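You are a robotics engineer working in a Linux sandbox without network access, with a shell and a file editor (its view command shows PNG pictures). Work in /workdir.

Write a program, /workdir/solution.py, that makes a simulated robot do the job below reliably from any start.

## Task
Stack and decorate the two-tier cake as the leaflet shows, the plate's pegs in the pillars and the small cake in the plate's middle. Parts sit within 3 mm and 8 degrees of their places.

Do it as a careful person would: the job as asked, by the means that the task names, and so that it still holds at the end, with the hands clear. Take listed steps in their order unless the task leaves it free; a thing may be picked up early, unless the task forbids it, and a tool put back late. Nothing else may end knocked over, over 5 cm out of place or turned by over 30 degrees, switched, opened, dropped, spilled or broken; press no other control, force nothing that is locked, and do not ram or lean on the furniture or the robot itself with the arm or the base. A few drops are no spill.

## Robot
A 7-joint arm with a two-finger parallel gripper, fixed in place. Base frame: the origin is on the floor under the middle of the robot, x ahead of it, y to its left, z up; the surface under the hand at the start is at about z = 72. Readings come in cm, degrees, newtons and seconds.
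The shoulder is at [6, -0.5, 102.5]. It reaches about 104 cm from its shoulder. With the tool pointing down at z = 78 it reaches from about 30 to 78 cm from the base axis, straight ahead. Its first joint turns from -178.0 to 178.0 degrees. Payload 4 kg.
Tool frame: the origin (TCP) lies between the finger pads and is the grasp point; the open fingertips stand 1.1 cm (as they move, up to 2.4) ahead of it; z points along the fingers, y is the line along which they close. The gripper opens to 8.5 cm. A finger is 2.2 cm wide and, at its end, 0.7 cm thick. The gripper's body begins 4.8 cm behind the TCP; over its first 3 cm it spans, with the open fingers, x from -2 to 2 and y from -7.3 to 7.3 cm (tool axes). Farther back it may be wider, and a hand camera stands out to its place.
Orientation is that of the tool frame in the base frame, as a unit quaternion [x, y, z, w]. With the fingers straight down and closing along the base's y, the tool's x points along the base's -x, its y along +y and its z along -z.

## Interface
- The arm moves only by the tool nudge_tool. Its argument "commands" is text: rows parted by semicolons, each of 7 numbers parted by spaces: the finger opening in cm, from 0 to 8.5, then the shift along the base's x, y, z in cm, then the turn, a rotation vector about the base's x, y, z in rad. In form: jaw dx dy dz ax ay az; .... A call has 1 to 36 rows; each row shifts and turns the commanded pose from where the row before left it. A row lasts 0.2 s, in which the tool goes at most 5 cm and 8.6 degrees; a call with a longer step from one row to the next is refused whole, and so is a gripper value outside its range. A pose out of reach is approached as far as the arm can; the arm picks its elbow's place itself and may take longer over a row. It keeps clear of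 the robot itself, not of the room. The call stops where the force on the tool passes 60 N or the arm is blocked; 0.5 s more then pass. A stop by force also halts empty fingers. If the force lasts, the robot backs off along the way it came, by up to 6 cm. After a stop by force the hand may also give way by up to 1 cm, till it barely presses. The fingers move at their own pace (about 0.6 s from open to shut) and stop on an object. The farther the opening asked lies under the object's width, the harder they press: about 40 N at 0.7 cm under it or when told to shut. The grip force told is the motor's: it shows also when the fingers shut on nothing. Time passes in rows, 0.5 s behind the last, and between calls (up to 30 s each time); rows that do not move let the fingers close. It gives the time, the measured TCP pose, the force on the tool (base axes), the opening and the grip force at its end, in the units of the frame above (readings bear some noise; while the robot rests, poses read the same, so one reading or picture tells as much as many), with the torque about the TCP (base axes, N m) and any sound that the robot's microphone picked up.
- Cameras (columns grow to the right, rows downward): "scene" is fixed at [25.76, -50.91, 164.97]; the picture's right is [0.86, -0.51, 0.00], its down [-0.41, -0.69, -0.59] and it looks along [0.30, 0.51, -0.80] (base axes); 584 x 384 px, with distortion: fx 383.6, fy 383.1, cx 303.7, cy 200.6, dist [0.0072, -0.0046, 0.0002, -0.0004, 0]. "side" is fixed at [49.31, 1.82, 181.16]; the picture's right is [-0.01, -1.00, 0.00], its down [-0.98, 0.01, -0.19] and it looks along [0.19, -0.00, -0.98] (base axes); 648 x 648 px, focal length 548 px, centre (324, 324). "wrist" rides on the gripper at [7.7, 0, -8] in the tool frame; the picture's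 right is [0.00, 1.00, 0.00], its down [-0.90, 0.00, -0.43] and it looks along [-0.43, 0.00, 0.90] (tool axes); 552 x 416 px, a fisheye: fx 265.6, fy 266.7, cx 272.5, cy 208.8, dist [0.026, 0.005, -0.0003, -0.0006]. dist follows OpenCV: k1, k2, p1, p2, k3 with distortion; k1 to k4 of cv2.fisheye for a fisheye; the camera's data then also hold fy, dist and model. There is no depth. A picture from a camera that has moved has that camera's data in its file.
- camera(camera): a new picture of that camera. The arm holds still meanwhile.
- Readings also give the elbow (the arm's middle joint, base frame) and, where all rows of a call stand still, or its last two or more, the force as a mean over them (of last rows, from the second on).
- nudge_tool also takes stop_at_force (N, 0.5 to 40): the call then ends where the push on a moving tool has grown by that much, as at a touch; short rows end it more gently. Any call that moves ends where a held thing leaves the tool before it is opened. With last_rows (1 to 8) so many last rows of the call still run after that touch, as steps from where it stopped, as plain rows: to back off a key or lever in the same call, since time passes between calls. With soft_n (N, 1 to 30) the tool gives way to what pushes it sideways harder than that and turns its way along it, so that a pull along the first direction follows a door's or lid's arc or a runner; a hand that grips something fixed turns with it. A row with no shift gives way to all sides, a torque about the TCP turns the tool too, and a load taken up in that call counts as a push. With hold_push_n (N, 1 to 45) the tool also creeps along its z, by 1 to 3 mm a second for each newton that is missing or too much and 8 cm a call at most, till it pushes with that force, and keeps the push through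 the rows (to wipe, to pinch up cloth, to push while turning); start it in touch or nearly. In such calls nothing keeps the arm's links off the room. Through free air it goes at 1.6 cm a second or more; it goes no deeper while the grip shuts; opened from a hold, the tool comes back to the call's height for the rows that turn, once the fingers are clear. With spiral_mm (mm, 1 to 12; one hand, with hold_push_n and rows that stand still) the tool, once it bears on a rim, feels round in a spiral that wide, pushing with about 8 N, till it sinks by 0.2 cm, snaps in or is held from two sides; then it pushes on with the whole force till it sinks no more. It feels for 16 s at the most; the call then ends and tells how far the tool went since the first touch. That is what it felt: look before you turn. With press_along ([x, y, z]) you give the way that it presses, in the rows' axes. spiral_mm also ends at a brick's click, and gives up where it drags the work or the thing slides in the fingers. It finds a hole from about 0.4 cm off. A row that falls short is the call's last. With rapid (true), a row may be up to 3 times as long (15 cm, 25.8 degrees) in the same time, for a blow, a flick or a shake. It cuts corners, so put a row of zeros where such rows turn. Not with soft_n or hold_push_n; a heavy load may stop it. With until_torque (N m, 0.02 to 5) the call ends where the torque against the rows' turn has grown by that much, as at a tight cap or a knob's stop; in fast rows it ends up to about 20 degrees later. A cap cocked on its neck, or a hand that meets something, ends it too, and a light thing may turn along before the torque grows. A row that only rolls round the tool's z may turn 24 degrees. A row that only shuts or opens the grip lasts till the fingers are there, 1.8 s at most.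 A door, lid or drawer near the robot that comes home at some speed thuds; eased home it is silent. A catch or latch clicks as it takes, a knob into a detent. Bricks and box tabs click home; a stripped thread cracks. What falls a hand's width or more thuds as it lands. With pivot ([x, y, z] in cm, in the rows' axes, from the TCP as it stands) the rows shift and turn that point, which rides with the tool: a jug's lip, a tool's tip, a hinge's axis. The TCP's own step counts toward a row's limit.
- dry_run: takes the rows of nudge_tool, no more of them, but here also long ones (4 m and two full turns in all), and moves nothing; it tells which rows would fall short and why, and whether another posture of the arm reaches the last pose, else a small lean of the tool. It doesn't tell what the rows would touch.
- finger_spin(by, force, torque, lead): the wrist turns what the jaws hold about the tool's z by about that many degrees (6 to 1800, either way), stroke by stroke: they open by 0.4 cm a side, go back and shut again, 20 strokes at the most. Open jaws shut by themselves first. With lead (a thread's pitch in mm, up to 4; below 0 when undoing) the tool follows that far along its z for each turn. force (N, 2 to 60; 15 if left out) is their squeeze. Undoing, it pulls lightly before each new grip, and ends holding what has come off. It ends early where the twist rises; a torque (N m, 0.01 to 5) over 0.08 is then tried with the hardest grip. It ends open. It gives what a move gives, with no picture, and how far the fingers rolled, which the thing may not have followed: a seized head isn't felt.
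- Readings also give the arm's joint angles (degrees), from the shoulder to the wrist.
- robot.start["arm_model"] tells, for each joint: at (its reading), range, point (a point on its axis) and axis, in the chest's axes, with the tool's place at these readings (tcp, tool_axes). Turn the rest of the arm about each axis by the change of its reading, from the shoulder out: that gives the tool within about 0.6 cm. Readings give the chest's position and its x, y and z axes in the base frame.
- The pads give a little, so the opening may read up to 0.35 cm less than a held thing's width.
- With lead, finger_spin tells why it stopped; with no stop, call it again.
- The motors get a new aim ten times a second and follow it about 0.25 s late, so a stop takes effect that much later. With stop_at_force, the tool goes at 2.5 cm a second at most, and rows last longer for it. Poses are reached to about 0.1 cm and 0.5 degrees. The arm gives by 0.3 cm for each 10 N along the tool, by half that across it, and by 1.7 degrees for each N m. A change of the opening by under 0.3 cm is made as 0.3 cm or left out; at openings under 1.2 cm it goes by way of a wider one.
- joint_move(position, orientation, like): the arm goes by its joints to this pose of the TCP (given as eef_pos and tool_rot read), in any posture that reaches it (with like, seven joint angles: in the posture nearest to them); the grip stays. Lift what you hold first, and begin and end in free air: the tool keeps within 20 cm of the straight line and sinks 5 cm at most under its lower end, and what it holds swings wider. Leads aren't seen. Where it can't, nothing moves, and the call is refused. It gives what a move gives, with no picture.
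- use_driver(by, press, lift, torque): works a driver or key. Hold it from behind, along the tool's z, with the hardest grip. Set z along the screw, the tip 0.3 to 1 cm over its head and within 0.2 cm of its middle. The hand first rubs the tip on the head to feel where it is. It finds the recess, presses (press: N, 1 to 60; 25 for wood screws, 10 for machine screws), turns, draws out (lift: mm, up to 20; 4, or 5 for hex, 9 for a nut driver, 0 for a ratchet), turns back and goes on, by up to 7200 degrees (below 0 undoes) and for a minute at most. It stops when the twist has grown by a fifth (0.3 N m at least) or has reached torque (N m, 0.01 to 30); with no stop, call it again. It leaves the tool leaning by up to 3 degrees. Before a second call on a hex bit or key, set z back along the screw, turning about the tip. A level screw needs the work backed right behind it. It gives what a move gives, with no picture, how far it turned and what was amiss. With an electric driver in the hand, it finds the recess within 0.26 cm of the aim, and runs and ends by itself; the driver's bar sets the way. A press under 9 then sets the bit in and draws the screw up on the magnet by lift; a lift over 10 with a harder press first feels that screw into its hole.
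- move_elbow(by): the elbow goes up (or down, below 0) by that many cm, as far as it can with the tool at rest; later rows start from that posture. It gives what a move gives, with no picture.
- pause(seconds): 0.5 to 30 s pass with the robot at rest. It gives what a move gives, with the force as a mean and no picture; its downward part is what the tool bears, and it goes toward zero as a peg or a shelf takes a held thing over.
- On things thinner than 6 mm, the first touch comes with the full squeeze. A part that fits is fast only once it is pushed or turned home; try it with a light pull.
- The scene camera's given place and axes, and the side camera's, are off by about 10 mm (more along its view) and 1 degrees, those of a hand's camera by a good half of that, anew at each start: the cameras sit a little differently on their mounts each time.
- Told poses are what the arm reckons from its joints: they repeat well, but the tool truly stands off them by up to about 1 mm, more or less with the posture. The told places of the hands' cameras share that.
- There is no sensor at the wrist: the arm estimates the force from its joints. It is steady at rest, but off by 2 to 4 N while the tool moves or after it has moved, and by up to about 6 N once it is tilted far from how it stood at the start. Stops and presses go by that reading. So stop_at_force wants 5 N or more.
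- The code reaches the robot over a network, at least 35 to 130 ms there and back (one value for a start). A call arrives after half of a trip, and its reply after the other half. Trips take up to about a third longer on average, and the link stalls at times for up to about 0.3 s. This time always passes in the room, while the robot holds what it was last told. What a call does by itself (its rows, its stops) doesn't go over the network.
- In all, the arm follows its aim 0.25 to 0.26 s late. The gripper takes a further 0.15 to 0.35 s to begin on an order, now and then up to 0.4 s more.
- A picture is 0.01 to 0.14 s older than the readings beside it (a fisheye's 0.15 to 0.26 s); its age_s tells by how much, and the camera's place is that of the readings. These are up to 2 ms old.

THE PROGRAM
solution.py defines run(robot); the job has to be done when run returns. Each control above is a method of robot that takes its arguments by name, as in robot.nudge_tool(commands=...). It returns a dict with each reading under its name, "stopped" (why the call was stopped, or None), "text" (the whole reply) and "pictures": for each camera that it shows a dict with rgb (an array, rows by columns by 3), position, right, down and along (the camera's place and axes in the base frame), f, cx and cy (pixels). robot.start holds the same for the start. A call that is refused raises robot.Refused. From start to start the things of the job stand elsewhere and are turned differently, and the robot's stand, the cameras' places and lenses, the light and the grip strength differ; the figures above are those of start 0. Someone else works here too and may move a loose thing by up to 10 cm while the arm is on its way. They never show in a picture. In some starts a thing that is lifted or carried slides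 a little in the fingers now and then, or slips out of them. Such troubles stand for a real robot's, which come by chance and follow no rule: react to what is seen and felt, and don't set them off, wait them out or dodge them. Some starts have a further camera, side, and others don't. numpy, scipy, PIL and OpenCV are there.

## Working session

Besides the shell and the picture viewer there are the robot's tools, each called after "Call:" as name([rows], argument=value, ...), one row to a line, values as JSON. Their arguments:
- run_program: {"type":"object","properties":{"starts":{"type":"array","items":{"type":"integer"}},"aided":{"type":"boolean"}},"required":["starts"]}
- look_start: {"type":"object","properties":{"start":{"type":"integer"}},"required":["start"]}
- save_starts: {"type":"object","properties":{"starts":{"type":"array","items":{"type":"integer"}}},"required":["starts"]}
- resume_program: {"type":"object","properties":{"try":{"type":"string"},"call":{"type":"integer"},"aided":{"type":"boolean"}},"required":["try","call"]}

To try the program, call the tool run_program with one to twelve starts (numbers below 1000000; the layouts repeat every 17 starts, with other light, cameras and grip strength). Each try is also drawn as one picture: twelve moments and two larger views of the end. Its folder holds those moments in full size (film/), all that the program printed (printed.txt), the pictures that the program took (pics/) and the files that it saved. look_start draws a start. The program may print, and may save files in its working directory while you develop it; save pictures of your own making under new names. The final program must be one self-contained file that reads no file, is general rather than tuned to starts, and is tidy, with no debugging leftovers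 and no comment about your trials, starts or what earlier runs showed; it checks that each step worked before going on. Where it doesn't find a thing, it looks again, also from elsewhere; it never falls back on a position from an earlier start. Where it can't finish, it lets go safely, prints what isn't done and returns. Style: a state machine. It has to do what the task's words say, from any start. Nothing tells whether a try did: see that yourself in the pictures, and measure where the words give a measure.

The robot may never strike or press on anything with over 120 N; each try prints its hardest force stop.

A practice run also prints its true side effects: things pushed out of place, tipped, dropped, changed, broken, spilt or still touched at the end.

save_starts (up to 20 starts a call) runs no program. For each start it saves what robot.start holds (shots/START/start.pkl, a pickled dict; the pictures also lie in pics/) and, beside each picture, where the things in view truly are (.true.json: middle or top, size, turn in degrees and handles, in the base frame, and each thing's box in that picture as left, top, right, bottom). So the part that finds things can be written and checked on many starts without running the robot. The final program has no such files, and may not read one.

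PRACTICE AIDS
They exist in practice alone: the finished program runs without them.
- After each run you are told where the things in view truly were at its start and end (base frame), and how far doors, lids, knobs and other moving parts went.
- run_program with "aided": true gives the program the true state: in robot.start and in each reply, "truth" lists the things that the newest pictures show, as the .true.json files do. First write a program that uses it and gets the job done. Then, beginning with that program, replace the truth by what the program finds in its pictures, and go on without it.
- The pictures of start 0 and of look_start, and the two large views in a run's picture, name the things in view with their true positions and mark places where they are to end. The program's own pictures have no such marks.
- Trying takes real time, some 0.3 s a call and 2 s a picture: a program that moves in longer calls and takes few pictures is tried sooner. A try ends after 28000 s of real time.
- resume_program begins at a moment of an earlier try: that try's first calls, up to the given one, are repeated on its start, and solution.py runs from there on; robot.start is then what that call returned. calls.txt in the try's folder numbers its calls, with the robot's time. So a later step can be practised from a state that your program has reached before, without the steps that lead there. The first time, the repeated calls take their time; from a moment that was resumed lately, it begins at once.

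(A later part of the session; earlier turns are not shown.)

```bash
cd /workdir && cat src/30_camera.py src/40_parts.py src/50_sight.py
```

```text
# ---------------------------------------------------------------------- the camera

BOARD_COLOUR = np.array([92, 140, 98], np.float32)


class View:
    """One picture of the wrist camera."""

    def __init__(self, picture, tool, gap, camera):
        self.rgb = camera.balanced(cv2.GaussianBlur(picture['rgb'].astype(np.float32), (0, 0), 0.5))
        self.told = Pose(picture['position'], np.column_stack([picture[k] for k in ('right', 'down', 'along')]))
        self.focal = np.array([picture['f'], picture['fy']])
        self.centre = np.array([picture['cx'], picture['cy']])
        self.distortion = np.array(picture['dist'], float)
        self.tool, self.gap, self.camera = tool, gap, camera
        self._open, self._shadings = None, {}

    @property
    def pose(self):
        return self.told * self.camera.correction

    def _stretch(self, angle):
        return 1 + angle ** 2 * np.polyval(self.distortion[::-1], angle ** 2)

    def project(self, points):
        pose = self.pose
        q = (np.asarray(points, float) - pose.p) @ pose.R
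        radius = np.hypot(q[..., 0], q[..., 1]) + 1e-9
        angle = np.minimum(np.arctan2(radius, q[..., 2]), 1.8)
        return q[..., :2] * (angle * self._stretch(angle) / radius)[..., None] * self.focal + self.centre

    def rays(self, pixels):
        m = (np.asarray(pixels, float) - self.centre) / self.focal
        angle = radius = norm(m) + 1e-9
        for _ in range(6):
            angle = radius / self._stretch(angle)
        return np.concatenate([m * (np.sin(angle) / radius)[..., None], np.cos(angle)[..., None]], -1) @ self.pose.R.T

    def on_level(self, pixels, height):
        """Where the rays through pixels meet a horizontal plane."""
        rays, eye = self.rays(pixels), self.pose.p
        return eye + rays * ((height - eye[2]) / np.minimum(rays[..., 2], -1e-3))[..., None]

    @property
    def open(self):
        """1 where the picture shows the room, 0 on the fingers and outside the lens's circle."""
        if self._open is None or self._open[0] is not self.camera.correction:
            rows, columns = np.indices(self.rgb.shape[:2])
            mask = (np.hypot(columns - self.centre[0], rows - self.centre[1]) < 1.08 * self.focal[0]).astype(np.float32)
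            balls = finger_balls(self.gap)
            centres = self.tool(balls[:, :3])
            radii = self.focal[0] * (balls[:, 3] + self.camera.doubt) / norm(centres - self.pose.p)
            for pixel, radius in zip(self.project(centres), radii):
                cv2.circle(mask, tuple(int(value) for value in pixel), int(radius), 0, -1)
            self._open = self.camera.correction, mask
        return self._open[1]

    def shading(self, colour):
        """How well each pixel matches a colour, from 0 to 1."""
        if colour not in self._shadings:
            self._shadings[colour] = colour(*cv2.split(self.rgb)).astype(np.float32)
        return self._shadings[colour]

    def sample(self, image, points):
        return sample(image, self.project(points))

    def shows(self, points):
        return self.sample(self.open, points) > 0.99


def sample(image, pixels):
    """The image's values at any array of pixel positions."""
    flat = np.asarray(pixels, np.float32).reshape(-1, 2)
    padded = np.resize(flat, (len(flat) // 1024 + 1, 1024, 2))
    values = cv2.remap(image, padded, None, cv2.INTER_LINEAR).reshape(-1, *image.shape[2:])
    return values[:len(flat)].reshape(np.shape(pixels)[:-1] + image.shape[2:])


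def grid(pose, half_x, half_y, step):
    """Points of a pose's xy plane, in rows and columns."""
    x, y = (step * np.arange(-round(half / step), round(half / step) + 1) for half in (half_x, half_y))
    return pose.p + x[:, None, None] * pose.x + y[None, :, None] * pose.y


class Camera:
    """Takes wrist pictures and knows how far the camera sits off its told place."""

    def __init__(self, arm):
        self.arm = arm
        self.correction = Pose()
        self.doubt = 0.8
        self.gain = np.ones(3, np.float32)

    def balanced(self, rgb):
        """The picture scaled so that the green board has its standard colour."""
        board = rgb[(rgb[..., 1] > 1.15 * rgb[..., 0]) & (rgb[..., 1] > 1.1 * rgb[..., 2]) & (rgb[..., 1] > 70)]
        if len(board) > 8000:
            self.gain = BOARD_COLOUR / np.median(board, axis=0)
        return rgb * self.gain

    def look(self):
        self.arm.rest()
        picture = self.arm.robot.camera(camera='wrist')['pictures']['wrist']
        return View(picture, self.arm.pose, self.arm.gap, self)


def viewpoint(target, distance, azimuth, lean, sight=10.0):
    """The tool pose that shows a target from a distance, the camera on the tool's side at that azimuth.

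    The tool leans by so many degrees towards the camera's side; the target lies sight degrees
    off the tool's z, seen from the camera.
    """
    R = axes(heading(azimuth, 90 - lean), heading(azimuth, -lean))
    seen = CAMERA_SEAT + distance * np.array([-math.sin(math.radians(sight)), 0, math.cos(math.radians(sight))])
    return Pose(target - R @ seen, R)

# ---------------------------------------------------------------------- the parts

TABLE_TOP = 72.0
BOARD_TOP = 73.0
BOARD_HALF = np.array([17.0, 36.0])
HOLDER_PLACES = np.array([(-0.65, -15, 0), (10.35, -14.5, 0), (10.87, 13.5, 0),
                          (9.37, 19.5, 0), (10.87, 25.5, 0), (9.37, 31.5, 0)])
LARGE_HEIGHT = 7.72
HOLES = np.array([(0, 0, 0), (1, 1, 0), (-1, 1, 0), (-1, -1, 0), (1, -1, 0)]) * 3.4
SPIGOT = 2.0
PEG = 1.0

# Weights of red, green and blue that make a colour's edges stand out against the board; the strongest row counts.
WHITE = ((0.5, -0.68, 0.5),)
RED = ((1, -1, 0),)
GOLD = ((0.56, -0.2, -0.25), (0.2, 0.78, -1.3))     # the second row is for gold that mirrors the board


def ramp(value, low, high):
    return np.clip((value - low) / (high - low), 0, 1)


def is_green(r, g, b):
    return ramp((g - np.maximum(r, b)) / (g + 20), 0.06, 0.16)


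def is_pale(r, g, b):
    return (1 - is_green(r, g, b)) * ramp(np.minimum(np.minimum(r, g), b), 90, 130)


def is_red(r, g, b):
    return ramp((r - g) / (r + g + 30), 0.22, 0.34) * ramp(b - g, -25, -10)


def is_pink(r, g, b):
    return ramp((r - g) / (r + g + 30), 0.02, 0.12) * ramp(b - g, -15, 0)


def is_gold(r, g, b):
    glare = 0.8 * ramp(np.minimum(r, g), 150, 180) * (1 - is_green(r, g, b))
    return np.maximum(ramp((np.minimum(r, g) - b) / (r + 30), 0.1, 0.25), glare)


def lathe(*profile, count=24):
    """The corners of a round convex piece with these (radius, z) steps."""
    return np.vstack([circle(radius, z, count) for radius, z in profile])


def heart_half(side):
    rim = np.vstack([circle(1.03, count=24)[:, :2] + (1.05, 6.29), [(0, 3.85)]])
    return np.array([(side * x, y, z) for x, z in rim for y in (-0.32, 0.32)])


@dataclass(eq=False)
class Kind:
    """What is known beforehand about a sort of part."""
    name: str
    pieces: list                 # convex pieces that make its silhouette
    drums: list                  # (radius, low, high) of the cylinders that bound it
    rests: tuple = ()            # (tilt, height of its middle, height of its widest level) on a flat top
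    period: float = 0.0          # degrees after which its upright look repeats; 0 if it is round
    holders: tuple = ()          # the holders that it may stand in
    colour: object = is_pale
    tint: tuple = WHITE

    @property
    def height(self):
        return max(high for _, _, high in self.drums)

    @property
    def size(self):
        return max(self.height, 2 * max(radius for radius, _, _ in self.drums))

    def middle(self, pose):
        return pose([0, 0, self.height / 2])

    def resting(self, middle, yaw, tilt):
        R = spin(UP, yaw) @ spin(EX, tilt)
        return Pose(middle - R[:, 2] * self.height / 2, R)

    def solids(self, pose):
        if self is HEART:
            return [cylinder(pose, *drum) for drum in self.drums[:2]] + [box(pose, (-2.1, -0.3, 4.6), (2.1, 0.3, 7.3))]
        return [cylinder(pose, *drum) for drum in self.drums]

    def balls(self, pose):
        """Balls that roughly fill the part."""
        balls = []
        for radius, low, high in self.drums:
            size = min(radius, (high - low) / 2)
            for z in np.linspace(low + size, high - size, math.ceil((high - low) / size / 2 + 0.2)):
                balls += [(*point, size) for point in pose(circle(radius - size, z, 1 if radius - size < 0.2 else 16))]
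        return np.array(balls)


HOLDER = Kind('holder', [lathe((1.15, 0), (1.15, 2.25))], [(1.15, 0, 2.25)])
LARGE = Kind('large cake',
             [lathe((10.5, 0), (10.5, 0.6), count=72), lathe((8.5, 0.6), (8.5, 7.2), (8.0, 7.72), count=72)],
             [(10.5, 0, 0.7), (9.0, 0, 2.2), (8.55, 0, LARGE_HEIGHT)], [(0, LARGE_HEIGHT / 2, 7.4)])
SMALL = Kind('small cake',
             [lathe((5.26, 0), (5.26, 0.42), count=48), lathe((4.77, 0), (4.77, 4.89), (4.44, 5.31), count=48)],
             [(5.3, 0, 0.9), (4.8, 0, 5.3)], [(0, 2.65, 5.0)])
PLATE = Kind('separator plate',
             [lathe((6.7, 1.0), (6.79, 1.25), (6.79, 1.51), count=72)]
             + [lathe((0.17, 0), (0.4, 0.45), (0.4, 1.0), count=12) + place for place in HOLES[1:]],
             [(6.8, 1.0, 1.5)], [(0, 0.75, 1.5)])
DISC = replace(PLATE, pieces=PLATE.pieces[:1])
PILLAR = Kind('pillar',
              [lathe((0.3, 0), (0.5, 0.35), (0.5, 2)), lathe((1.15, 2), (1.15, 2.5), (0.88, 2.8)),
               lathe((0.86, 2), (0.86, 8)), lathe((1.15, 6.86), (1.15, 8))],
              [(0.5, 0, 2), (1.15, 2, 2.6), (0.9, 2, 8), (1.15, 6.8, 8)], [(90.5, 1.15, 1.15)], holders=(2, 3, 4, 5))
ROSE = Kind('rose',
            [np.vstack([circle(2.09, 3.83, 5), lathe((1.27, 2.3), (1.6, 3.0), (1.43, 4.23), (0.97, 4.71))]),
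             lathe((0.1, 0), (0.26, 0.5), (0.26, 1.9), count=12)],
            [(0.3, 0, 2), (1.85, 2, 4.1), (1.3, 4, 4.7)], [(0, 2.35, 3.7), (60, 1.3, 1.9)], 72,
            colour=is_red, tint=RED)
WREATH = Kind('wreath', [lathe((0.54, 0.8), (0.59, 1.03), count=12) + place for place in circle(2.21, count=10)],
              [(2.8, 0, 1.2)], [(0, 0.6, 1.0)], 36, colour=is_pink, tint=RED)
HEART = Kind('heart',
             [lathe((0.1, 0), (0.22, 0.5), (0.22, 4.2), count=12), lathe((0.74, 1.98), (0.74, 2.32)),
              heart_half(1), heart_half(-1)],
             [(0.25, 0, 4.8), (0.8, 2, 2.35), (2.1, 5.2, 7.3)], [(96, 0.75, 0.7)], 180, holders=(1,),
             colour=is_gold, tint=GOLD)

# ---------------------------------------------------------------------- measuring in pictures

def outline(view, pieces, pose, spacing=3.0):
    """Points (part frame) along a part's silhouette in a view, and the outward normals there."""
    hulls, points, normals, owners = [], [], [], []
    for number, piece in enumerate(pieces):
        pixels = view.project(pose(piece))
        order = cv2.convexHull(pixels.astype(np.float32), returnPoints=False)[:, 0]
        corners, hull = piece[order], pixels[order]
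        sides = np.roll(hull, -1, 0) - hull
        outward = unit(sides[:, ::-1] * [1, -1])
        ends = np.cumsum(norm(sides))
        along = np.arange(spacing / 2, ends[-1], spacing)
        side = np.searchsorted(ends, along)
        share = ((ends[side] - along) / norm(sides)[side])[:, None]
        points.append(corners[side] * share + np.roll(corners, -1, 0)[side] * (1 - share))
        normals.append(outward[side])
        owners.append(np.full(len(side), number))
        hulls.append((outward, (outward * hull).sum(1)))
    points, normals, owners = np.vstack(points), np.vstack(normals), np.concatenate(owners)
    beside = view.project(pose(points)) + 2 * normals
    free = view.shows(pose(points))
    for number, (outward, limits) in enumerate(hulls):
        free &= (owners == number) | ((beside @ outward.T - limits).max(1) > 0.5)
    return points[free], normals[free]


def edges(image, pixels, normals, reach):
    """How far along each normal the image falls off most clearly, and by how much it falls there."""
    offsets = np.arange(-reach - 2, reach + 2.1, 0.5)
    across = normals[:, None, ::-1] * [1, -1]
    line = pixels[:, None] + offsets[:, None] * normals[:, None]
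    profile = sum(sample(image, line + aside * across) for aside in (-1, 0, 1)) / 3
    fall, offsets = profile[:, :-6] - profile[:, 6:], offsets[3:-3]
    peaks = (fall[:, 1:-1] >= fall[:, :-2]) & (fall[:, 1:-1] >= fall[:, 2:])
    best = 1 + (peaks * fall[:, 1:-1] * np.exp(-0.5 * (offsets[1:-1] / reach) ** 2)).argmax(1)
    index = np.arange(len(pixels))
    before, at, after = (fall[index, best + step] for step in (-1, 0, 1))
    shift = np.clip(0.25 * (after - before) / np.maximum(2 * at - before - after, 1e-3), -0.25, 0.25)
    return offsets[best] + shift, at * peaks[index, best - 1]


def fit(kind, guess, views, leeway, frame=None, reaches=(8, 5, 3, 2.5)):
    """Move a guessed pose till the part's silhouette lies on the edges in the views.

    leeway: how far it may plausibly shift along and turn about the frame's axes (cm, degrees).
    Gives the pose and the share of the silhouette that edges confirm in each view.
    """
    frame = np.eye(3) if frame is None else frame
    middle = kind.middle(guess)

    def placed(change):
        shift, turn = frame @ (change * leeway)[:3], frame @ np.radians(change * leeway)[3:]
        return guess.turned(Rotation.from_rotvec(turn).as_matrix(), middle).moved(shift)

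    def misses(change):
        pose = placed(change)
        return np.concatenate([((view.project(pose(points)) - marks) * normals).sum(1)
                               for view, points, normals, marks, _ in found])

    change, images = np.zeros(6), [(view.rgb @ np.float32(kind.tint).T).max(-1) for view in views]
    for reach in reaches:
        found = []
        for view, image in zip(views, images):
            points, normals = outline(view, kind.pieces, placed(change))
            pixels = view.project(placed(change)(points))
            offsets, falls = edges(image, pixels, normals, reach)
            found.append((view, points, normals, pixels + offsets[:, None] * normals, np.clip(falls / 15 - 0.4, 0, 1)))
        clarity = np.concatenate([entry[-1] for entry in found])
        for _ in range(3):
            miss = misses(change)
            slopes = np.column_stack([(misses(change + 1e-3 * step) - miss) * 1e3 for step in np.eye(6)])
            weights = clarity / (1 + (miss / (0.3 * reach)) ** 2) / (0.5 * reach) ** 2
            change -= np.linalg.solve((slopes.T * weights) @ slopes + np.eye(6), (slopes.T * weights) @ miss + change)
    confirmed = np.split((np.abs(misses(change)) < 1.5) & (clarity > 0.4), np.cumsum([len(entry[1]) for entry in found]))
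    return placed(change), np.array([hits.mean() if len(hits) > 8 else 0.0 for hits in confirmed[:-1]])


def silhouette(view, kind, pose):
    mask = np.zeros(view.open.shape, np.uint8)
    for piece in kind.pieces:
        cv2.fillConvexPoly(mask, cv2.convexHull(view.project(pose(piece)).round().astype(np.int32)), 1)
    return mask


def drift(kind, hold, before, after, reach=14):
    """By how many pixels a held part has shifted between two views; infinite if it is not found again."""
    mask = cv2.dilate(silhouette(before, kind, before.tool * hold), np.ones((5, 5), np.uint8)) * before.open
    left, top, width, height = cv2.boundingRect(mask.astype(np.uint8))
    window = np.s_[top:top + height, left:left + width]
    old, new = (np.sqrt(norm(np.concatenate([cv2.Sobel(view.rgb, -1, *way) for way in ((1, 0), (0, 1))], -1)))
                for view in (before, after))
    around = np.pad(new, reach)[top:top + height + 2 * reach, left:left + width + 2 * reach]
    score = np.nan_to_num(cv2.matchTemplate(around, old[window], cv2.TM_CCOEFF_NORMED, mask=mask[window]))
    best = np.unravel_index(score.argmax(), score.shape)
    return norm(np.subtract(best, reach)) if score[best] > 0.33 else np.inf


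def sinking(wreath, before, after):
    """By how much the wreath at a pose has sunk between two views."""
    points = np.vstack([wreath(circle(radius, 1.0, 90)) for radius in np.arange(1.6, 2.9, 0.1)])
    points = points[before.sample(before.shading(is_pink), points) > 0.3]
    if len(points) < 100:
        raise Setback('the wreath is not seen')
    depths = np.arange(-0.2, 1.2, 0.05)
    changes = norm(after.sample(after.rgb, points - depths[:, None, None] * UP) - before.sample(before.rgb, points))
    return depths[np.minimum(changes, 60).mean(1).argmin()]


def round_marks(marked, points, roundness):
    """The centres of the small round patches of a mask over a grid of level points."""
    step, centres = norm(points[1, 0] - points[0, 0]), []
    for contour in cv2.findContours(marked.astype(np.uint8), cv2.RETR_LIST, cv2.CHAIN_APPROX_NONE)[0]:
        moments = cv2.moments(contour)
        radius = step * math.sqrt(moments['m00'] / math.pi)
        if 0.25 < radius < 0.9 and step * cv2.minEnclosingCircle(contour)[1] < roundness * radius:
            centres.append(points[0, 0] + step * np.array([moments['m01'], moments['m10'], 0]) / moments['m00'])
    return np.reshape(centres, (-1, 3))


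def dark_dots(view, middle, half):
    """The holes in a pale level surface around a point."""
    points = grid(Pose(middle), half, half, 0.04)
    shade = view.sample(view.rgb[..., 1], points)
    ground = cv2.morphologyEx(cv2.blur(shade, (5, 5)), cv2.MORPH_CLOSE, np.ones((55, 55), np.uint8))
    return round_marks((shade < 0.72 * ground) & (ground > 130), points, 1.3)


def pink_rings(view, middle, half):
    """The pink rims of holes in a level surface around a point."""
    points = grid(Pose(middle), half, half, 0.04)
    red, green, _ = cv2.split(view.sample(view.rgb, points))
    return round_marks(red - green > 0.12 * (red + green + 30), points, 1.6)
```

```bash
cd /workdir && cat src/55_search.py src/58_calibration.py
```

```text
class Search:
    """Finds parts on the table in a few views; what has been found is blanked out of them."""
    STEP = 0.15

    def __init__(self, views, board):
        self.views, self.board = views, board
        self.unexplained = [view.open.copy() for view in views]
        self.taken = []

    def blank(self, kind, pose):
        self.taken += kind.solids(pose)
        for view, mask in zip(self.views, self.unexplained):
            mask *= 1 - silhouette(view, kind, pose)

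    def evidence(self, colour, points):
        """From 1 where every view shows the colour at a point to -1 where none does; 0 where none sees it."""
        shown, weights = [], []
        for view, mask in zip(self.views, self.unexplained):
            pixels = view.project(points)
            shown.append(sample(view.shading(colour), pixels))
            if colour in (is_pale, is_gold):
                behind = points + (points - view.pose.p) * (points[..., 2:] - BOARD_TOP) / (view.pose.p[2] - points[..., 2:])
                shown[-1] = np.minimum(shown[-1], 1 - 0.4 * ramp(overhang(self.board, behind), 0, 1))
            weights.append((sample(mask, pixels) > 0.99) * norm(points - view.pose.p) ** -4)
        shown, weights = np.array(shown), np.array(weights)
        mean = (shown * weights).sum(0) / (weights.sum(0) + 1e-15)
        least = np.where(weights > 0.15 * weights.max(0), shown, 1).min(0)
        return np.where(weights.any(0), mean + least - 1, 0).astype(np.float32)

    def _stencil(self, kind, pose, height):
        """Weights that favour the part's colour inside its plan at a height and another colour around it."""
        pieces = [piece for piece in map(pose, kind.pieces) if piece[:, 2].max() > height - 0.5]
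        half = int((np.abs(np.vstack(pieces)[:, :2]).max() + 1.2) / self.STEP)
        plan = np.zeros((2 * half + 1,) * 2, np.uint8)
        for piece in pieces:
            corners = 16 * (piece[:, 1::-1] / self.STEP + half)
            cv2.fillConvexPoly(plan, cv2.convexHull(corners.astype(np.int32)), 1, shift=4)
        away = cv2.distanceTransform(1 - plan, cv2.DIST_L2, 3) * self.STEP
        around = (away > 0.15) & (away < 0.9)
        return (plan / plan.sum() - 0.6 * around / around.sum()).astype(np.float32)

    def _on_table(self, kind, tilt, middle, widest):
        """Likely poses of such a part resting so on the board or the table, from the best match down."""
        points = grid(self.board.moved(widest * UP), *(BOARD_HALF + 10), self.STEP)
        evidence = self.evidence(kind.colour, points)
        if kind.size < 9:
            wide = cv2.morphologyEx(evidence, cv2.MORPH_OPEN, np.ones((int(5 / self.STEP),) * 2, np.uint8))
            evidence -= np.maximum(wide, 0)
        allowed = overhang(self.board, points) < 6
        found = []
        for yaw in np.arange(0, 360, 10) if tilt else np.linspace(0, kind.period, 4 if kind.period else 1, False):
            stencil = self._stencil(kind, kind.resting(middle * UP, yaw, tilt), widest)
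            score = np.where(allowed, cv2.filter2D(evidence, -1, stencil, borderType=cv2.BORDER_CONSTANT), -2)
            for _ in range(2):
                best = np.unravel_index(score.argmax(), score.shape)
                place = points[best] + (middle - widest) * UP
                found.append((score[best], kind.resting(place, azimuth_of(self.board.x) + yaw, tilt)))
                cv2.circle(score, (int(best[1]), int(best[0])), int(3 / self.STEP), -2, -1)
        found.sort(key=lambda guess: -guess[0])
        poses = []
        for score, pose in found:
            if score > max(0.35, found[0][0] - 0.45) and len(poses) < 12 and not any(
                    norm(pose.p - other.p) < 2.5 and norm(pose.turn_to(other)) < 0.2 for other in poses):
                poses.append(pose)
        return poses + [other for pose in poses for other in self._off_board(kind, pose)]

    def _off_board(self, kind, pose):
        """How a part at the board's edge may stand instead: on the table, or tipped over the edge."""
        middle = kind.middle(pose)
        if overhang(self.board, middle) < -1.2:
            return []
        outward = max((sign * axis for axis in (self.board.x, self.board.y) for sign in (1, -1)),
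                      key=lambda way: overhang(self.board, middle + way))
        eye = min((view.pose.p for view in self.views), key=lambda eye: norm(eye - middle))
        sight = (middle - eye) / abs(middle[2] - eye[2])
        return [pose.moved(sight * (BOARD_TOP - TABLE_TOP)), pose.turned(spin(np.cross(UP, outward), 10), middle)]

    def _in_holders(self, kind):
        """Poses of such a part in those holders over which its colour shows."""
        poses = []
        for holder in kind.holders:
            pose = self.board * Pose(HOLDER_PLACES[holder] + 0.2 * UP)
            probes = pose(circle(0.85, 7.9, 12) if kind is PILLAR else circle(0.1, 6.0, 4))
            shown = [view.sample(view.shading(kind.colour), probes).mean() for view in nearest_views(self.views, probes[0], 3)]
            if shown and np.mean(shown) > 0.5:
                poses += [pose * upright((0, 0, 0), yaw) for yaw in range(0, int(kind.period) or 1, 20)]
        return poses

    def find(self, kind):
        """The pose of the most convincing part of this kind that is left, or None."""
        best, best_merit = None, 0.62
        for guess in self._in_holders(kind) + [pose for rest in kind.rests for pose in self._on_table(kind, *rest)]:
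            views = nearest_views(self.views, kind.middle(guess), 3)
            if views:
                pose, shares = settle(kind, guess, views)
                rise = abs(kind.middle(pose)[2] - kind.middle(guess)[2])
                merit = (shares.max() + shares.mean()) / 2 - 0.1 * max(rise - 0.3, 0)
                if merit > best_merit and all(solid(kind.middle(pose)) > 0.3 for solid in self.taken):
                    best, best_merit = pose, merit
        if best:
            self.blank(kind, best)
        return best


def nearest_views(views, point, count):
    """The nearest of the views that show a point from above."""
    views = [view for view in views if view.shows(point) and angle_between(view.pose.p - point, UP) < 58]
    return sorted(views, key=lambda view: norm(view.pose.p - point))[:count]


def settle(kind, guess, views):
    """Fit a part that rests on something."""
    lying = guess.z[2] < 0.8
    roll = 0.001 if not kind.period else 5 if lying and kind is HEART else 20
    return fit(kind, guess, views, np.array([0.5, 0.5, 0.5, 3, 12 if lying else 3, roll]), guess.R)


def laid_flat(kind, pose, views):
    """The pose refitted as the part rests on the flat board, where the views agree to that."""
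    middle, tilt = kind.middle(pose), angle_between(pose.z, UP)
    for rest, height, _ in kind.rests:
        if abs(tilt - rest) < 6 and abs(middle[2] - BOARD_TOP - height) < 0.45:
            R = spin(np.cross(UP, pose.z), rest - tilt) @ pose.R
            if kind is HEART and rest:
                R = axes(R[:, 2], np.cross(UP, pose.z) * (np.cross(UP, pose.z) @ pose.x))
            flat = Pose(level(middle) + (BOARD_TOP + height) * UP - R[:, 2] * kind.height / 2, R)
            flat, shares = fit(kind, flat, views, np.array([0.3, 0.3, 0.001, 0.001, 0.001, 5]), reaches=(4, 2.5))
            if shares.mean() > fit(kind, pose, views, np.full(6, 0.001), reaches=(2.5,))[1].mean() - 0.2:
                return flat
    return pose


def overhang(board, points):
    """How far points lie outside the board's edge; below 0 on the board."""
    return (np.abs(board.inverse()(points)[..., :2]) - BOARD_HALF).max(-1)


def find_board(view):
    """The board's rough pose in an overview, or None."""
    best, merit = None, 0.15
    for yaw in range(-12, 13, 2):
        points = grid(upright((57, -5, BOARD_TOP), yaw), 40, 60, 0.5)
        evidence = (view.shows(points) * (view.sample(view.shading(is_green), points) - 0.3)).astype(np.float32)
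        score = cv2.blur(evidence, tuple(int(4 * half + 1) for half in BOARD_HALF[::-1]), borderType=cv2.BORDER_CONSTANT)
        if score.max() > merit:
            best, merit = upright(points[np.unravel_index(score.argmax(), score.shape)], yaw), score.max()
    return best


def fit_board(board, views):
    """Refine the board's pose on its edges."""
    points, outward = [], []
    for axis, sign in itertools.product((0, 1), (-1, 1)):
        for along in np.arange(2 - BOARD_HALF[1 - axis], BOARD_HALF[1 - axis] - 1, 1.0):
            outward.append(sign * np.eye(3)[axis])
            points.append(outward[-1] * BOARD_HALF[axis] + along * np.eye(3)[1 - axis])
    points, outward = np.array(points), np.array(outward)
    slopes = np.column_stack([outward[:, :2], np.cross(points, outward)[:, 2]])
    for reach in (2.5, 1.0, 0.5):
        offsets = np.arange(-reach, reach + 0.01, 0.05)
        rows, misses = [], []
        for view in views:
            lines = board(points[:, None] + offsets[:, None] * outward[:, None])
            green = view.sample(view.shading(is_green), lines)
            inside = ((board(points) - view.pose.p) * (outward @ board.R.T)).sum(1) > 0
            good = inside & view.shows(lines).all(1) & (green[:, :3].min(1) > 0.8) & (green[:, -3:].max(1) < 0.2)
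            rows.append(slopes[good])
            misses.append(green[good].sum(1) * 0.05 - reach)
        rows, misses = np.vstack(rows), np.concatenate(misses)
        if len(rows) > 20:
            x, y, turn = least_squares(lambda c: np.append(rows @ c - misses, 0.1 * c), np.zeros(3),
                                       loss='cauchy', f_scale=0.15 * reach).x
            board = board * upright((x, y, 0), math.degrees(turn))
    return board


def steel_edge(view, middle, outward, nearest):
    """How far from a point a steel top at its height begins, by the green that its rim mirrors; else nearest."""
    distances = nearest + np.arange(0, 7, 0.1)
    points = middle + distances[:, None, None] * outward + np.arange(-10, 15, 0.5)[:, None] * np.cross(UP, outward)
    green = (view.sample(view.shading(is_green), points) * view.shows(points)).mean(1)
    return distances[green > 0.12].max(initial=nearest)


def hole_sightings(view, guess):
    """The large cake's top, and its holes (number, pixel), where a view shows their pattern near a guess."""
    dots = dark_dots(view, guess.p, 8.5)
    for centre in dots[norm(dots - guess.p) < 3.3]:
        ring = dots[np.abs(norm(dots - centre) - norm(HOLES[1])) < 0.9] - centre
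        if len(ring) >= 2:
            yaw = np.degrees(np.angle(np.exp(4j * np.arctan2(ring[:, 1], ring[:, 0])).sum())) / 4 - 45
            top = upright(centre, azimuth_of(guess.x) + wrap(yaw - azimuth_of(guess.x), 90))
            apart = norm(top(HOLES)[:, None] - dots)
            return top, [(number, view.project(dots[row.argmin()])) for number, row in enumerate(apart) if row.min() < 1]
    return None, []


def calibrate(camera, views, top):
    """Find how the camera sits on the hand from the large cake's holes in several views; gives the cake's top."""
    sightings = []
    for view in views:
        seen, holes = hole_sightings(view, top)
        if seen:
            top = seen
            numbers, pixels = zip(*holes)
            sightings.append((view, HOLES[list(numbers)], np.array(pixels)))
    if len(sightings) < 5:
        raise Setback('the holes of the large cake are not seen')

    def placed(unknowns):
        camera.correction = Pose(unknowns[:3], Rotation.from_rotvec(unknowns[3:6]).as_matrix())
        return upright(top.p + unknowns[6:9], azimuth_of(top.x) + unknowns[9])

    def misses(unknowns):
        cake, arm_errors = placed(unknowns), unknowns[10:].reshape(-1, 3)
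        errors = [(view.project(cake(holes) + error) - pixels).ravel() / 0.15
                  for (view, holes, pixels), error in zip(sightings, arm_errors)]
        return np.concatenate([*errors, arm_errors.ravel() / 0.04, [(cake.p[2] - BOARD_TOP - LARGE_HEIGHT) / 0.1]])

    rough = least_squares(misses, np.zeros(10 + 3 * len(sightings)))
    fine = least_squares(misses, rough.x, loss='cauchy', f_scale=2.5)
    if np.percentile(np.abs(fine.fun), 85) > 3:
        camera.correction = Pose()
        raise Setback('the views of the large cake do not agree')
    camera.doubt = 0.25
    return placed(fine.x)


def dot_offsets(view, points, within, marks=dark_dots):
    """For level points, how far off each the mark next to it is seen; NaN where there is none."""
    middle = points.mean(0)
    dots = marks(view, middle, np.abs(points - middle).max() + within + 2)
    offsets = np.full(points.shape, np.nan)
    for number, point in enumerate(points):
        near = dots[norm(dots - point) < within]
        if len(near) == 1 and view.shows(near[0] + circle(0.7, count=8)).all():
            offsets[number] = near[0] - point
    return offsets


def hole_offset(view, cake, within):
    """How far off a pose the small cake is seen, by the hole in its top; None if that is not seen."""
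    for marks in (pink_rings, dark_dots):       # glare may wash the rim out
        offset = dot_offsets(view, cake([(SMALL.height + 0.1) * UP]), within, marks)[0]
        if not np.isnan(offset[0]):
            return offset
    return None
```

```bash
cd /workdir && cat src/60_scene.py src/65_handler.py
```

```text
# ---------------------------------------------------------------------- the scene

@dataclass(eq=False)
class Part:
    kind: Kind
    pose: Pose
    placed: bool = False

    @property
    def middle(self):
        return self.kind.middle(self.pose)

    @property
    def top(self):
        return self.pose([0, 0, self.kind.height])


class Scene:
    """Where things were last seen, and the solids that the arm has to keep off."""
    WANTED = {SMALL: 1, PLATE: 1, ROSE: 1, WREATH: 1, HEART: 1, PILLAR: 4}

    def __init__(self):
        self.board = self.large = self.held = None
        self.parts, self.holders = [], []
        self.stand, self.furniture = box(Pose(), (-20, -17, 0), (20, 17, 87)), []
        self.unseen = [box(Pose(), (-100, -100, 0), (100, 100, 88))]

    def set_board(self, board):
        self.board = board
        self.holders = [Part(HOLDER, board * Pose(place), True) for place in HOLDER_PLACES]

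    def furnish(self, view):
        """The board lies on a table, with a laden bench behind it and a cart at its right."""
        bench = steel_edge(view, self.board.p + 15.5 * UP, EX, 19.7) - 0.3
        cart = steel_edge(view, self.board.p + 14.3 * UP, -EY, 39.8) - 0.2
        self.furniture = [box(Pose(self.board.p), *corners) for corners in (
            ((-23, -42, -30), (23, 42, TABLE_TOP - BOARD_TOP)),
            ((bench, -60, -30), (80, 60, 16)), ((25, -60, -30), (80, 60, 33)), ((30, -60, -30), (80, 60, 44)),
            ((-40, -90, -30), (40, -cart - 0.8, 14)), ((-40, -90, 10.5), (40, -cart, 14.7)),
            ((-40, -90, -30), (40, -cart - 3, 19)))]

    def cover(self):
        """Keep the arm over everything that may stand on the table, till it has been seen."""
        self.unseen = [box(self.board, (-23, -42, -30), (23, 42, 9))]

    def move_tower(self, pose):
        """Put the large cake at a pose, with all that has been placed on it."""
        change = pose * self.large.pose.inverse()
        for part in self.parts:
            if part.placed:
                part.pose = change * part.pose

    def tower(self):
        """The large cake with the wide parts on it, as one kind of part."""
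        local = self.large.pose.inverse()
        return replace(LARGE, pieces=[(local * part.pose)(piece) for kind in (LARGE, PLATE, SMALL)
                                      for part in self.placed(kind) for piece in kind.pieces[:2 - (kind is PLATE)]])

    def move_top_tier(self, shift):
        for part in self.parts:
            if part.placed and part.kind in (SMALL, WREATH, HEART):
                part.pose = part.pose.moved(shift)

    def move_board(self, shift):
        """Shift the board with all that is on it."""
        self.set_board(self.board.moved(shift))
        for part in self.parts:
            if part is not self.held:
                part.pose = part.pose.moved(shift)

    def loose(self, kind):
        return [part for part in self.parts if part.kind is kind and not part.placed]

    def placed(self, kind):
        return [part for part in self.parts if part.kind is kind and part.placed]

    def holes(self):
        return self.large.pose(HOLES + LARGE_HEIGHT * UP)

    def is_free(self, hole):
        return not any(norm(level(part.pose.p - hole)) < 1.5 for part in self.placed(ROSE) + self.placed(PILLAR))

    def base_of(self, kind):
        """The placed part that a part of this kind goes on; for the plate, the cake under its pillars."""
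        return self.placed({SMALL: PLATE, WREATH: SMALL, HEART: SMALL}.get(kind, LARGE))[0]

    def seats(self, kind):
        """The poses, all equally right, that the next part of a kind may end in."""
        if kind is PILLAR:
            place = max((hole for hole in self.holes()[1:] if self.is_free(hole)), key=norm) - SPIGOT * UP
        elif kind is PLATE:
            place = np.mean([pillar.top for pillar in self.placed(PILLAR)], axis=0) - PEG * UP
        else:
            place = self.base_of(kind).top - (SPIGOT if kind in (ROSE, HEART) else 0) * UP
        yaws = range(0, 360, 90 if kind in (PLATE, HEART) else 15)
        return [upright(place, azimuth_of(self.large.pose.x) + yaw) for yaw in yaws]

    def free_spots(self, count=8):
        """The roomiest places on the board, away from the way that the small cake has to go."""
        spots = grid(self.board, *(BOARD_HALF - 7), 3).reshape(-1, 3)
        room = np.minimum(clearance(self.things(), spots[:, None] + UP, 0.0), 9 - overhang(self.board, spots) / 10)
        for cake in self.loose(SMALL):
            room -= 5 * (norm(spots - cake.pose.p) < 24)
        return spots[cheapest(-room, count)]

    def floor_under(self, point):
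        """The height of the top that lies under a point."""
        tops = [part.top[2] for part in self.parts if part.placed and part.kind in (LARGE, PLATE, SMALL)
                and part.top[2] < point[2] + 1 and norm(level(point - part.top)) < part.kind.drums[-1][0] + 1]
        return max(tops, default=BOARD_TOP if overhang(self.board, point) < 1 else TABLE_TOP)

    def room(self):
        board = [box(self.board, (*-BOARD_HALF, -1), (*BOARD_HALF, 0))] if self.board else []
        return [self.stand] + self.furniture + board

    def things(self, *without):
        parts = [part for part in self.parts + self.holders if part is not self.held and part not in without]
        return self.unseen + [solid for part in parts for solid in part.kind.solids(part.pose)]

    def solids(self, *without):
        return self.room() + self.things(*without)


class Eyes:
    """Moves the wrist camera about, measures things and keeps the scene up to date."""

    def __init__(self, arm, scene):
        self.arm, self.scene, self.camera = arm, scene, Camera(arm)
        self.surveys = 0

    def look(self):
        return self.camera.look()

    def look_from(self, poses, costs):
        """Take a picture from the best of some tool poses."""
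        tracks, solids = [[pose] for pose in poses], self.scene.solids()
        self.arm.travel_to_best(tracks, costs + self.arm.rate(tracks, solids, self.arm.balls(), 1.5, 3), solids)
        return self.look()

    def look_like(self, target, distance, azimuth, lean, sight):
        """Take a picture from about a given viewpoint."""
        changes = np.array(list(itertools.product((0, 3, 6), (0, 15, -15, 30, -30, 50, -50), (0, 10, -10, 20, -20))))
        poses = [viewpoint(target, distance + far, azimuth + turn, lean + tip, sight) for far, turn, tip in changes]
        return self.look_from(poses, np.abs(changes) @ [1 / 4, 1 / 30, 1 / 20])

    def look_at(self, target, distance, side=UP, off=0.0, ignore=()):
        """Take a picture of a point, unobstructed, from off degrees beside the direction side."""
        options = np.array(list(itertools.product((0, 4, 9), range(-150, 181, 30), (-20, 0, 14, 28, 42))))
        poses = [viewpoint(target, distance + far, azimuth, lean, 14) for far, azimuth, lean in options]
        sights = np.array([pose(CAMERA_SEAT) - target for pose in poses])
        lines = target + np.linspace(0.15, 1, 12)[:, None] * sights[:, None]
        hidden = clearance(self.scene.things(*ignore), lines, 1.0) < 0
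        astray = np.abs(np.degrees(np.arccos(np.clip(unit(sights) @ unit(side), -1, 1))) - off)
        turns = np.array([norm(self.arm.pose.turn_to(pose)) for pose in poses])
        steep = unit(sights)[:, 2] > 0.68
        return self.look_from(poses, options[:, 0] / 8 + astray / 15 + turns / 6 + 3 * hidden + 3 * ~steep)

    def survey(self):
        """Look over the whole table and find the board, the large cake and all loose parts."""
        scene = self.scene
        views = [] if scene.board else [self._find_board()]
        scene.cover()
        aside = (0, 5, -5)[self.surveys % 3]
        self.surveys += 1
        for ahead, left in ((6, 25), (-9, 25), (-9, 0), (6, 0), (6, -25), (-9, -25)):
            views.append(self.look_like(scene.board((ahead + aside / 2, left + aside, 0)), 30, 3 * aside, 12, 12))
        if scene.large is None:
            self._calibrate(views)
        scene.set_board(fit_board(scene.board, views[-6:]))
        self._find_parts(views[-6:])
        scene.unseen = []

    def _find_board(self):
        for azimuth, height in ((0, 112), (20, 116), (-20, 116)):
            self.arm.travel([Pose((48, -4, height), axes(heading(azimuth, 72), heading(azimuth)))], self.scene.solids())
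            view = self.look()
            board = find_board(view)
            if board:
                self.scene.set_board(fit_board(board, [view]))
                self.scene.furnish(view)
                return view
        raise Setback('the board is not seen')

    def _calibrate(self, views):
        guess = self.scene.board.moved(LARGE_HEIGHT * UP)
        tops = [hole_sightings(view, guess.moved(ahead * guess.x + left * guess.y))[0] for view in views[-4:-2]
                for ahead, left in itertools.product((0, -4.5, 4.5, -9, 9), (0, -4.5, 4.5, -9, 9))]
        top = next((top for top in tops if top), None)
        if top is None:
            raise Setback('the large cake is not seen')
        close = [self.look_like(top.p, distance, azimuth_of(top.p) + azimuth, lean, sight)
                 for distance, azimuth, lean, sight in ((20, 0, 10, 12), (16, 75, 0, 5), (18, 75, 40, 10),
                                                        (18, 0, 40, 10), (18, -75, 40, 10), (16, -75, 0, 5))]
        top = calibrate(self.camera, close + nearest_views(views, top.p, 7), top)
        self.scene.large = Part(LARGE, top.moved(-LARGE_HEIGHT * UP), True)
        self.scene.parts.append(self.scene.large)

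    def _find_parts(self, views):
        scene, search = self.scene, Search(views, self.scene.board)
        self._find_tower(search)
        scene.parts = [part for part in scene.parts if part.placed]
        for part in scene.parts:
            search.blank(part.kind, part.pose)
        for kind, count in scene.WANTED.items():
            if kind is PILLAR:
                for holder in scene.holders:
                    search.blank(HOLDER, holder.pose)
            for _ in range(count - len(scene.placed(kind))):
                pose = search.find(kind)
                if pose:
                    scene.parts.append(Part(kind, pose))

    def _find_tower(self, search):
        """Follow the large cake if it no longer stands where it stood."""
        large = self.scene.large
        views = nearest_views(search.views, large.middle, 4)
        pose, shares = fit(self.scene.tower(), large.pose, views, np.array([0.5, 0.5, 0.1, 0.1, 0.1, 0.1]))
        if shares.mean() < 0.4:
            pose = Search(search.views, search.board).find(LARGE) or large.pose
        if norm(level(pose.p - large.pose.p)) > 0.3:
            guess = large.pose.moved(level(pose.p - large.pose.p) + LARGE_HEIGHT * UP)
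            top = next(filter(None, (hole_sightings(view, guess)[0] for view in views)), guess)
            self.scene.move_tower(top.moved(-LARGE_HEIGHT * UP))

    def refit(self, part, views, least=0.6):
        """Fit a resting part in views; False, and nothing changed, if one of them does not confirm it."""
        pose, shares = settle(part.kind, part.pose, views)
        confirmed = shares.mean() > least and shares.min() > least - 0.15
        if confirmed:
            part.pose = laid_flat(part.kind, pose, views)
        return confirmed

    def two_views(self, part, side=UP):
        """Two close pictures of a part, 35 degrees apart."""
        distance = 13 + 0.6 * part.kind.size
        first = self.look_at(part.middle, distance, side, 10, [part])
        return [first, self.look_at(part.middle, distance, first.pose.p - part.middle, 35, [part])]

    def locate(self, part):
        """Measure a loose part and its neighbours from close by; gives the views."""
        views = self.two_views(part)
        if not self.refit(part, views):
            raise Setback(f'the {part.kind.name} is not where it was')
        for other in self.scene.parts:
            if other is not part and not other.placed and norm(other.middle - part.middle) < 11:
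                self.refit(other, views)
        return views

    def find_on_tower(self, kind):
        """The pose of a part that has been left at or beside its place, or None."""
        seat = self.scene.seats(kind)[0]
        views = self.two_views(Part(kind, seat))
        fits = [settle(kind, seat.moved(shift), views) for shift in grid(Pose(), 4, 4, 1).reshape(-1, 3)]
        pose, shares = max(fits, key=lambda result: result[1].min())
        return pose if shares.min() > 0.6 else None

    def measure_placed(self, part):
        """The pose of a part that should stand in its place, or None if it is not seen there."""
        for side in (UP, heading(120, -60), heading(240, -60)):
            views = self.two_views(part, side)
            if part.kind in (ROSE, PILLAR):
                self.follow_holes(views[0])
            if part.kind is PILLAR:
                offsets = np.vstack([dot_offsets(view, part.top[None], 1.2) for view in views])
                if norm(offsets[0] - offsets[1]) < 0.25:
                    return part.pose.moved(offsets.mean(0))
            else:
                pose, shares = settle(part.kind, part.pose, views)
                if shares.mean() > 0.45:
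                    return pose
        return None

    def measure_top_tier(self):
        """Look straight down on the small cake; gives the shift that takes it to the middle of the plate."""
        scene = self.scene
        cake, plate = scene.placed(SMALL)[0], scene.placed(PLATE)[0]
        view = self.look_at(cake.top, 14, ignore=scene.parts)
        sliding = np.array([0.6, 0.6, 0.05, 0.1, 0.1, 0.001])
        pose, shares = fit(PLATE, plate.pose, [view], sliding, reaches=(18, 12, 8, 5, 3, 2.5))
        if shares[0] < 0.5:
            raise Setback('the rim of the plate is not seen')
        scene.move_tower(scene.large.pose.moved(level(pose.p - plate.pose.p)))
        shift = hole_offset(view, cake.pose, 1.0 if scene.placed(WREATH) else 3.0)
        for wreath in scene.placed(WREATH):
            pose, shares = fit(WREATH, wreath.pose, [view], sliding + [0, 0, 0, 0, 0, 10])
            seen = level(pose.p - wreath.pose.p) if shares[0] > 0.5 else None
            if scene.placed(HEART):         # it covers the hole
                shift = seen
            elif seen is not None and shift is not None:
                wreath.pose = wreath.pose.moved(seen - shift)
        if shift is None:
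            raise Setback('the small cake is not seen on the plate')
        scene.move_top_tier(shift)
        return level(plate.pose.p - cake.pose.p)

    def follow_holes(self, view):
        """Correct the large cake's place by the open holes that a view shows from above."""
        scene = self.scene
        holes = [hole for hole in scene.holes() if scene.is_free(hole) and angle_between(view.pose.p - hole, UP) < 45]
        offsets = [offset for offset in dot_offsets(view, np.array(holes), 0.6) if not np.isnan(offset[0])] if holes else []
        if offsets:
            scene.move_tower(scene.large.pose.moved(np.median(offsets, axis=0)))

    def confirms_large_cake(self, view):
        self.follow_holes(view)
        leeway = np.array([0.1, 0.1, 0.1, 0.3, 0.3, 0.001])
        return fit(LARGE, self.scene.large.pose, [view], leeway, reaches=(4, 2.5))[1][0] > 0.33

    def show_over_board(self, tools, points, heights=(7, 12)):
        """Poses with these tool orientations that show points (tool frame) against bare board, and their costs."""
        scene = self.scene
        spots = grid(scene.board, *(BOARD_HALF - 5), 4).reshape(-1, 3)
        sight = unit(points.mean(0) - CAMERA_SEAT)
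        poses = [Pose(spot + tool.R @ (sight * height / (tool.R @ sight)[2] - points.mean(0)), tool.R)
                 for tool in tools for spot in spots for height in heights if (tool.R @ sight)[2] < -0.4]
        eyes = np.array([pose(CAMERA_SEAT) for pose in poses])[:, None]
        rays = np.array([pose(points) for pose in poses]) - eyes
        ground = eyes + rays * (BOARD_TOP - eyes[..., 2:]) / np.minimum(rays[..., 2:], -0.1)
        lines = ground[:, :, None] + np.linspace(0, 0.45, 6)[:, None] * (eyes - ground)[:, :, None]
        bare = np.minimum(clearance(scene.things(), lines, 0.0), -overhang(scene.board, ground))
        effort = [norm(pose.p - self.arm.pose.p) / 30 + norm(self.arm.pose.turn_to(pose)) for pose in poses]
        return poses, 4 * np.clip(1 - bare / 2, 0, 1).mean(1) + effort


# ---------------------------------------------------------------------- handling

class Handler:
    """What all ways of handling share. Each one can take, measure, put, park and let go of its parts."""
    ATTEMPTS = 4        # with one hold, before the part is laid down and taken anew

    def __init__(self, arm, scene, eyes):
        self.arm, self.scene, self.eyes = arm, scene, eyes
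        self.hold = None        # the held part's pose in the tool's frame
        self.resting = False    # whether the held part stands on something
        self.tried = []         # the tool poses of earlier picks

    def easiest(self, parts):
        return parts[0]

    def blockers(self, part):
        """The loose parts that have to be moved aside before this one can be taken."""
        return []

    def holds(self):
        self.arm.rest()
        return self.arm.grips()

    def _repeats(self, tool, within):
        """How many earlier picks were made from about this pose."""
        return sum(norm(tool.p - old.p) < within and norm(tool.turn_to(old)) < 0.3 for old in self.tried)

    def _holding(self, part, hold):
        self.scene.held, self.hold, self.arm.load = part, hold, part.kind.balls(hold)

    def forget(self):
        """Note that the hand is empty."""
        self.scene.held, self.hold, self.resting, self.arm.load = None, None, False, np.zeros((0, 4))

    def _confirm_still_there(self, part, views):
        before = part.middle
        if not self.eyes.refit(part, views + [self.eyes.look()]) or norm(part.middle - before) > 0.6:
            raise Setback(f'the {part.kind.name} has moved')

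    def check(self, part):
        """Whether a part that has just been put sits in its place; if not, it counts as loose again."""
        seat, pose = part.middle, self.eyes.measure_placed(part)
        if pose is None:
            part.placed = False
            raise Setback(f'the {part.kind.name} is not seen in its place')
        miss = part.kind.middle(pose) - seat
        part.placed = (norm(level(miss)) < (0.22 if part.kind is WREATH else 0.5) and abs(miss[2]) < 0.4
                       and angle_between(pose.z, UP) < 9)
        part.pose = part.pose.moved(level(miss)) if part.placed else pose
        return part.placed
```

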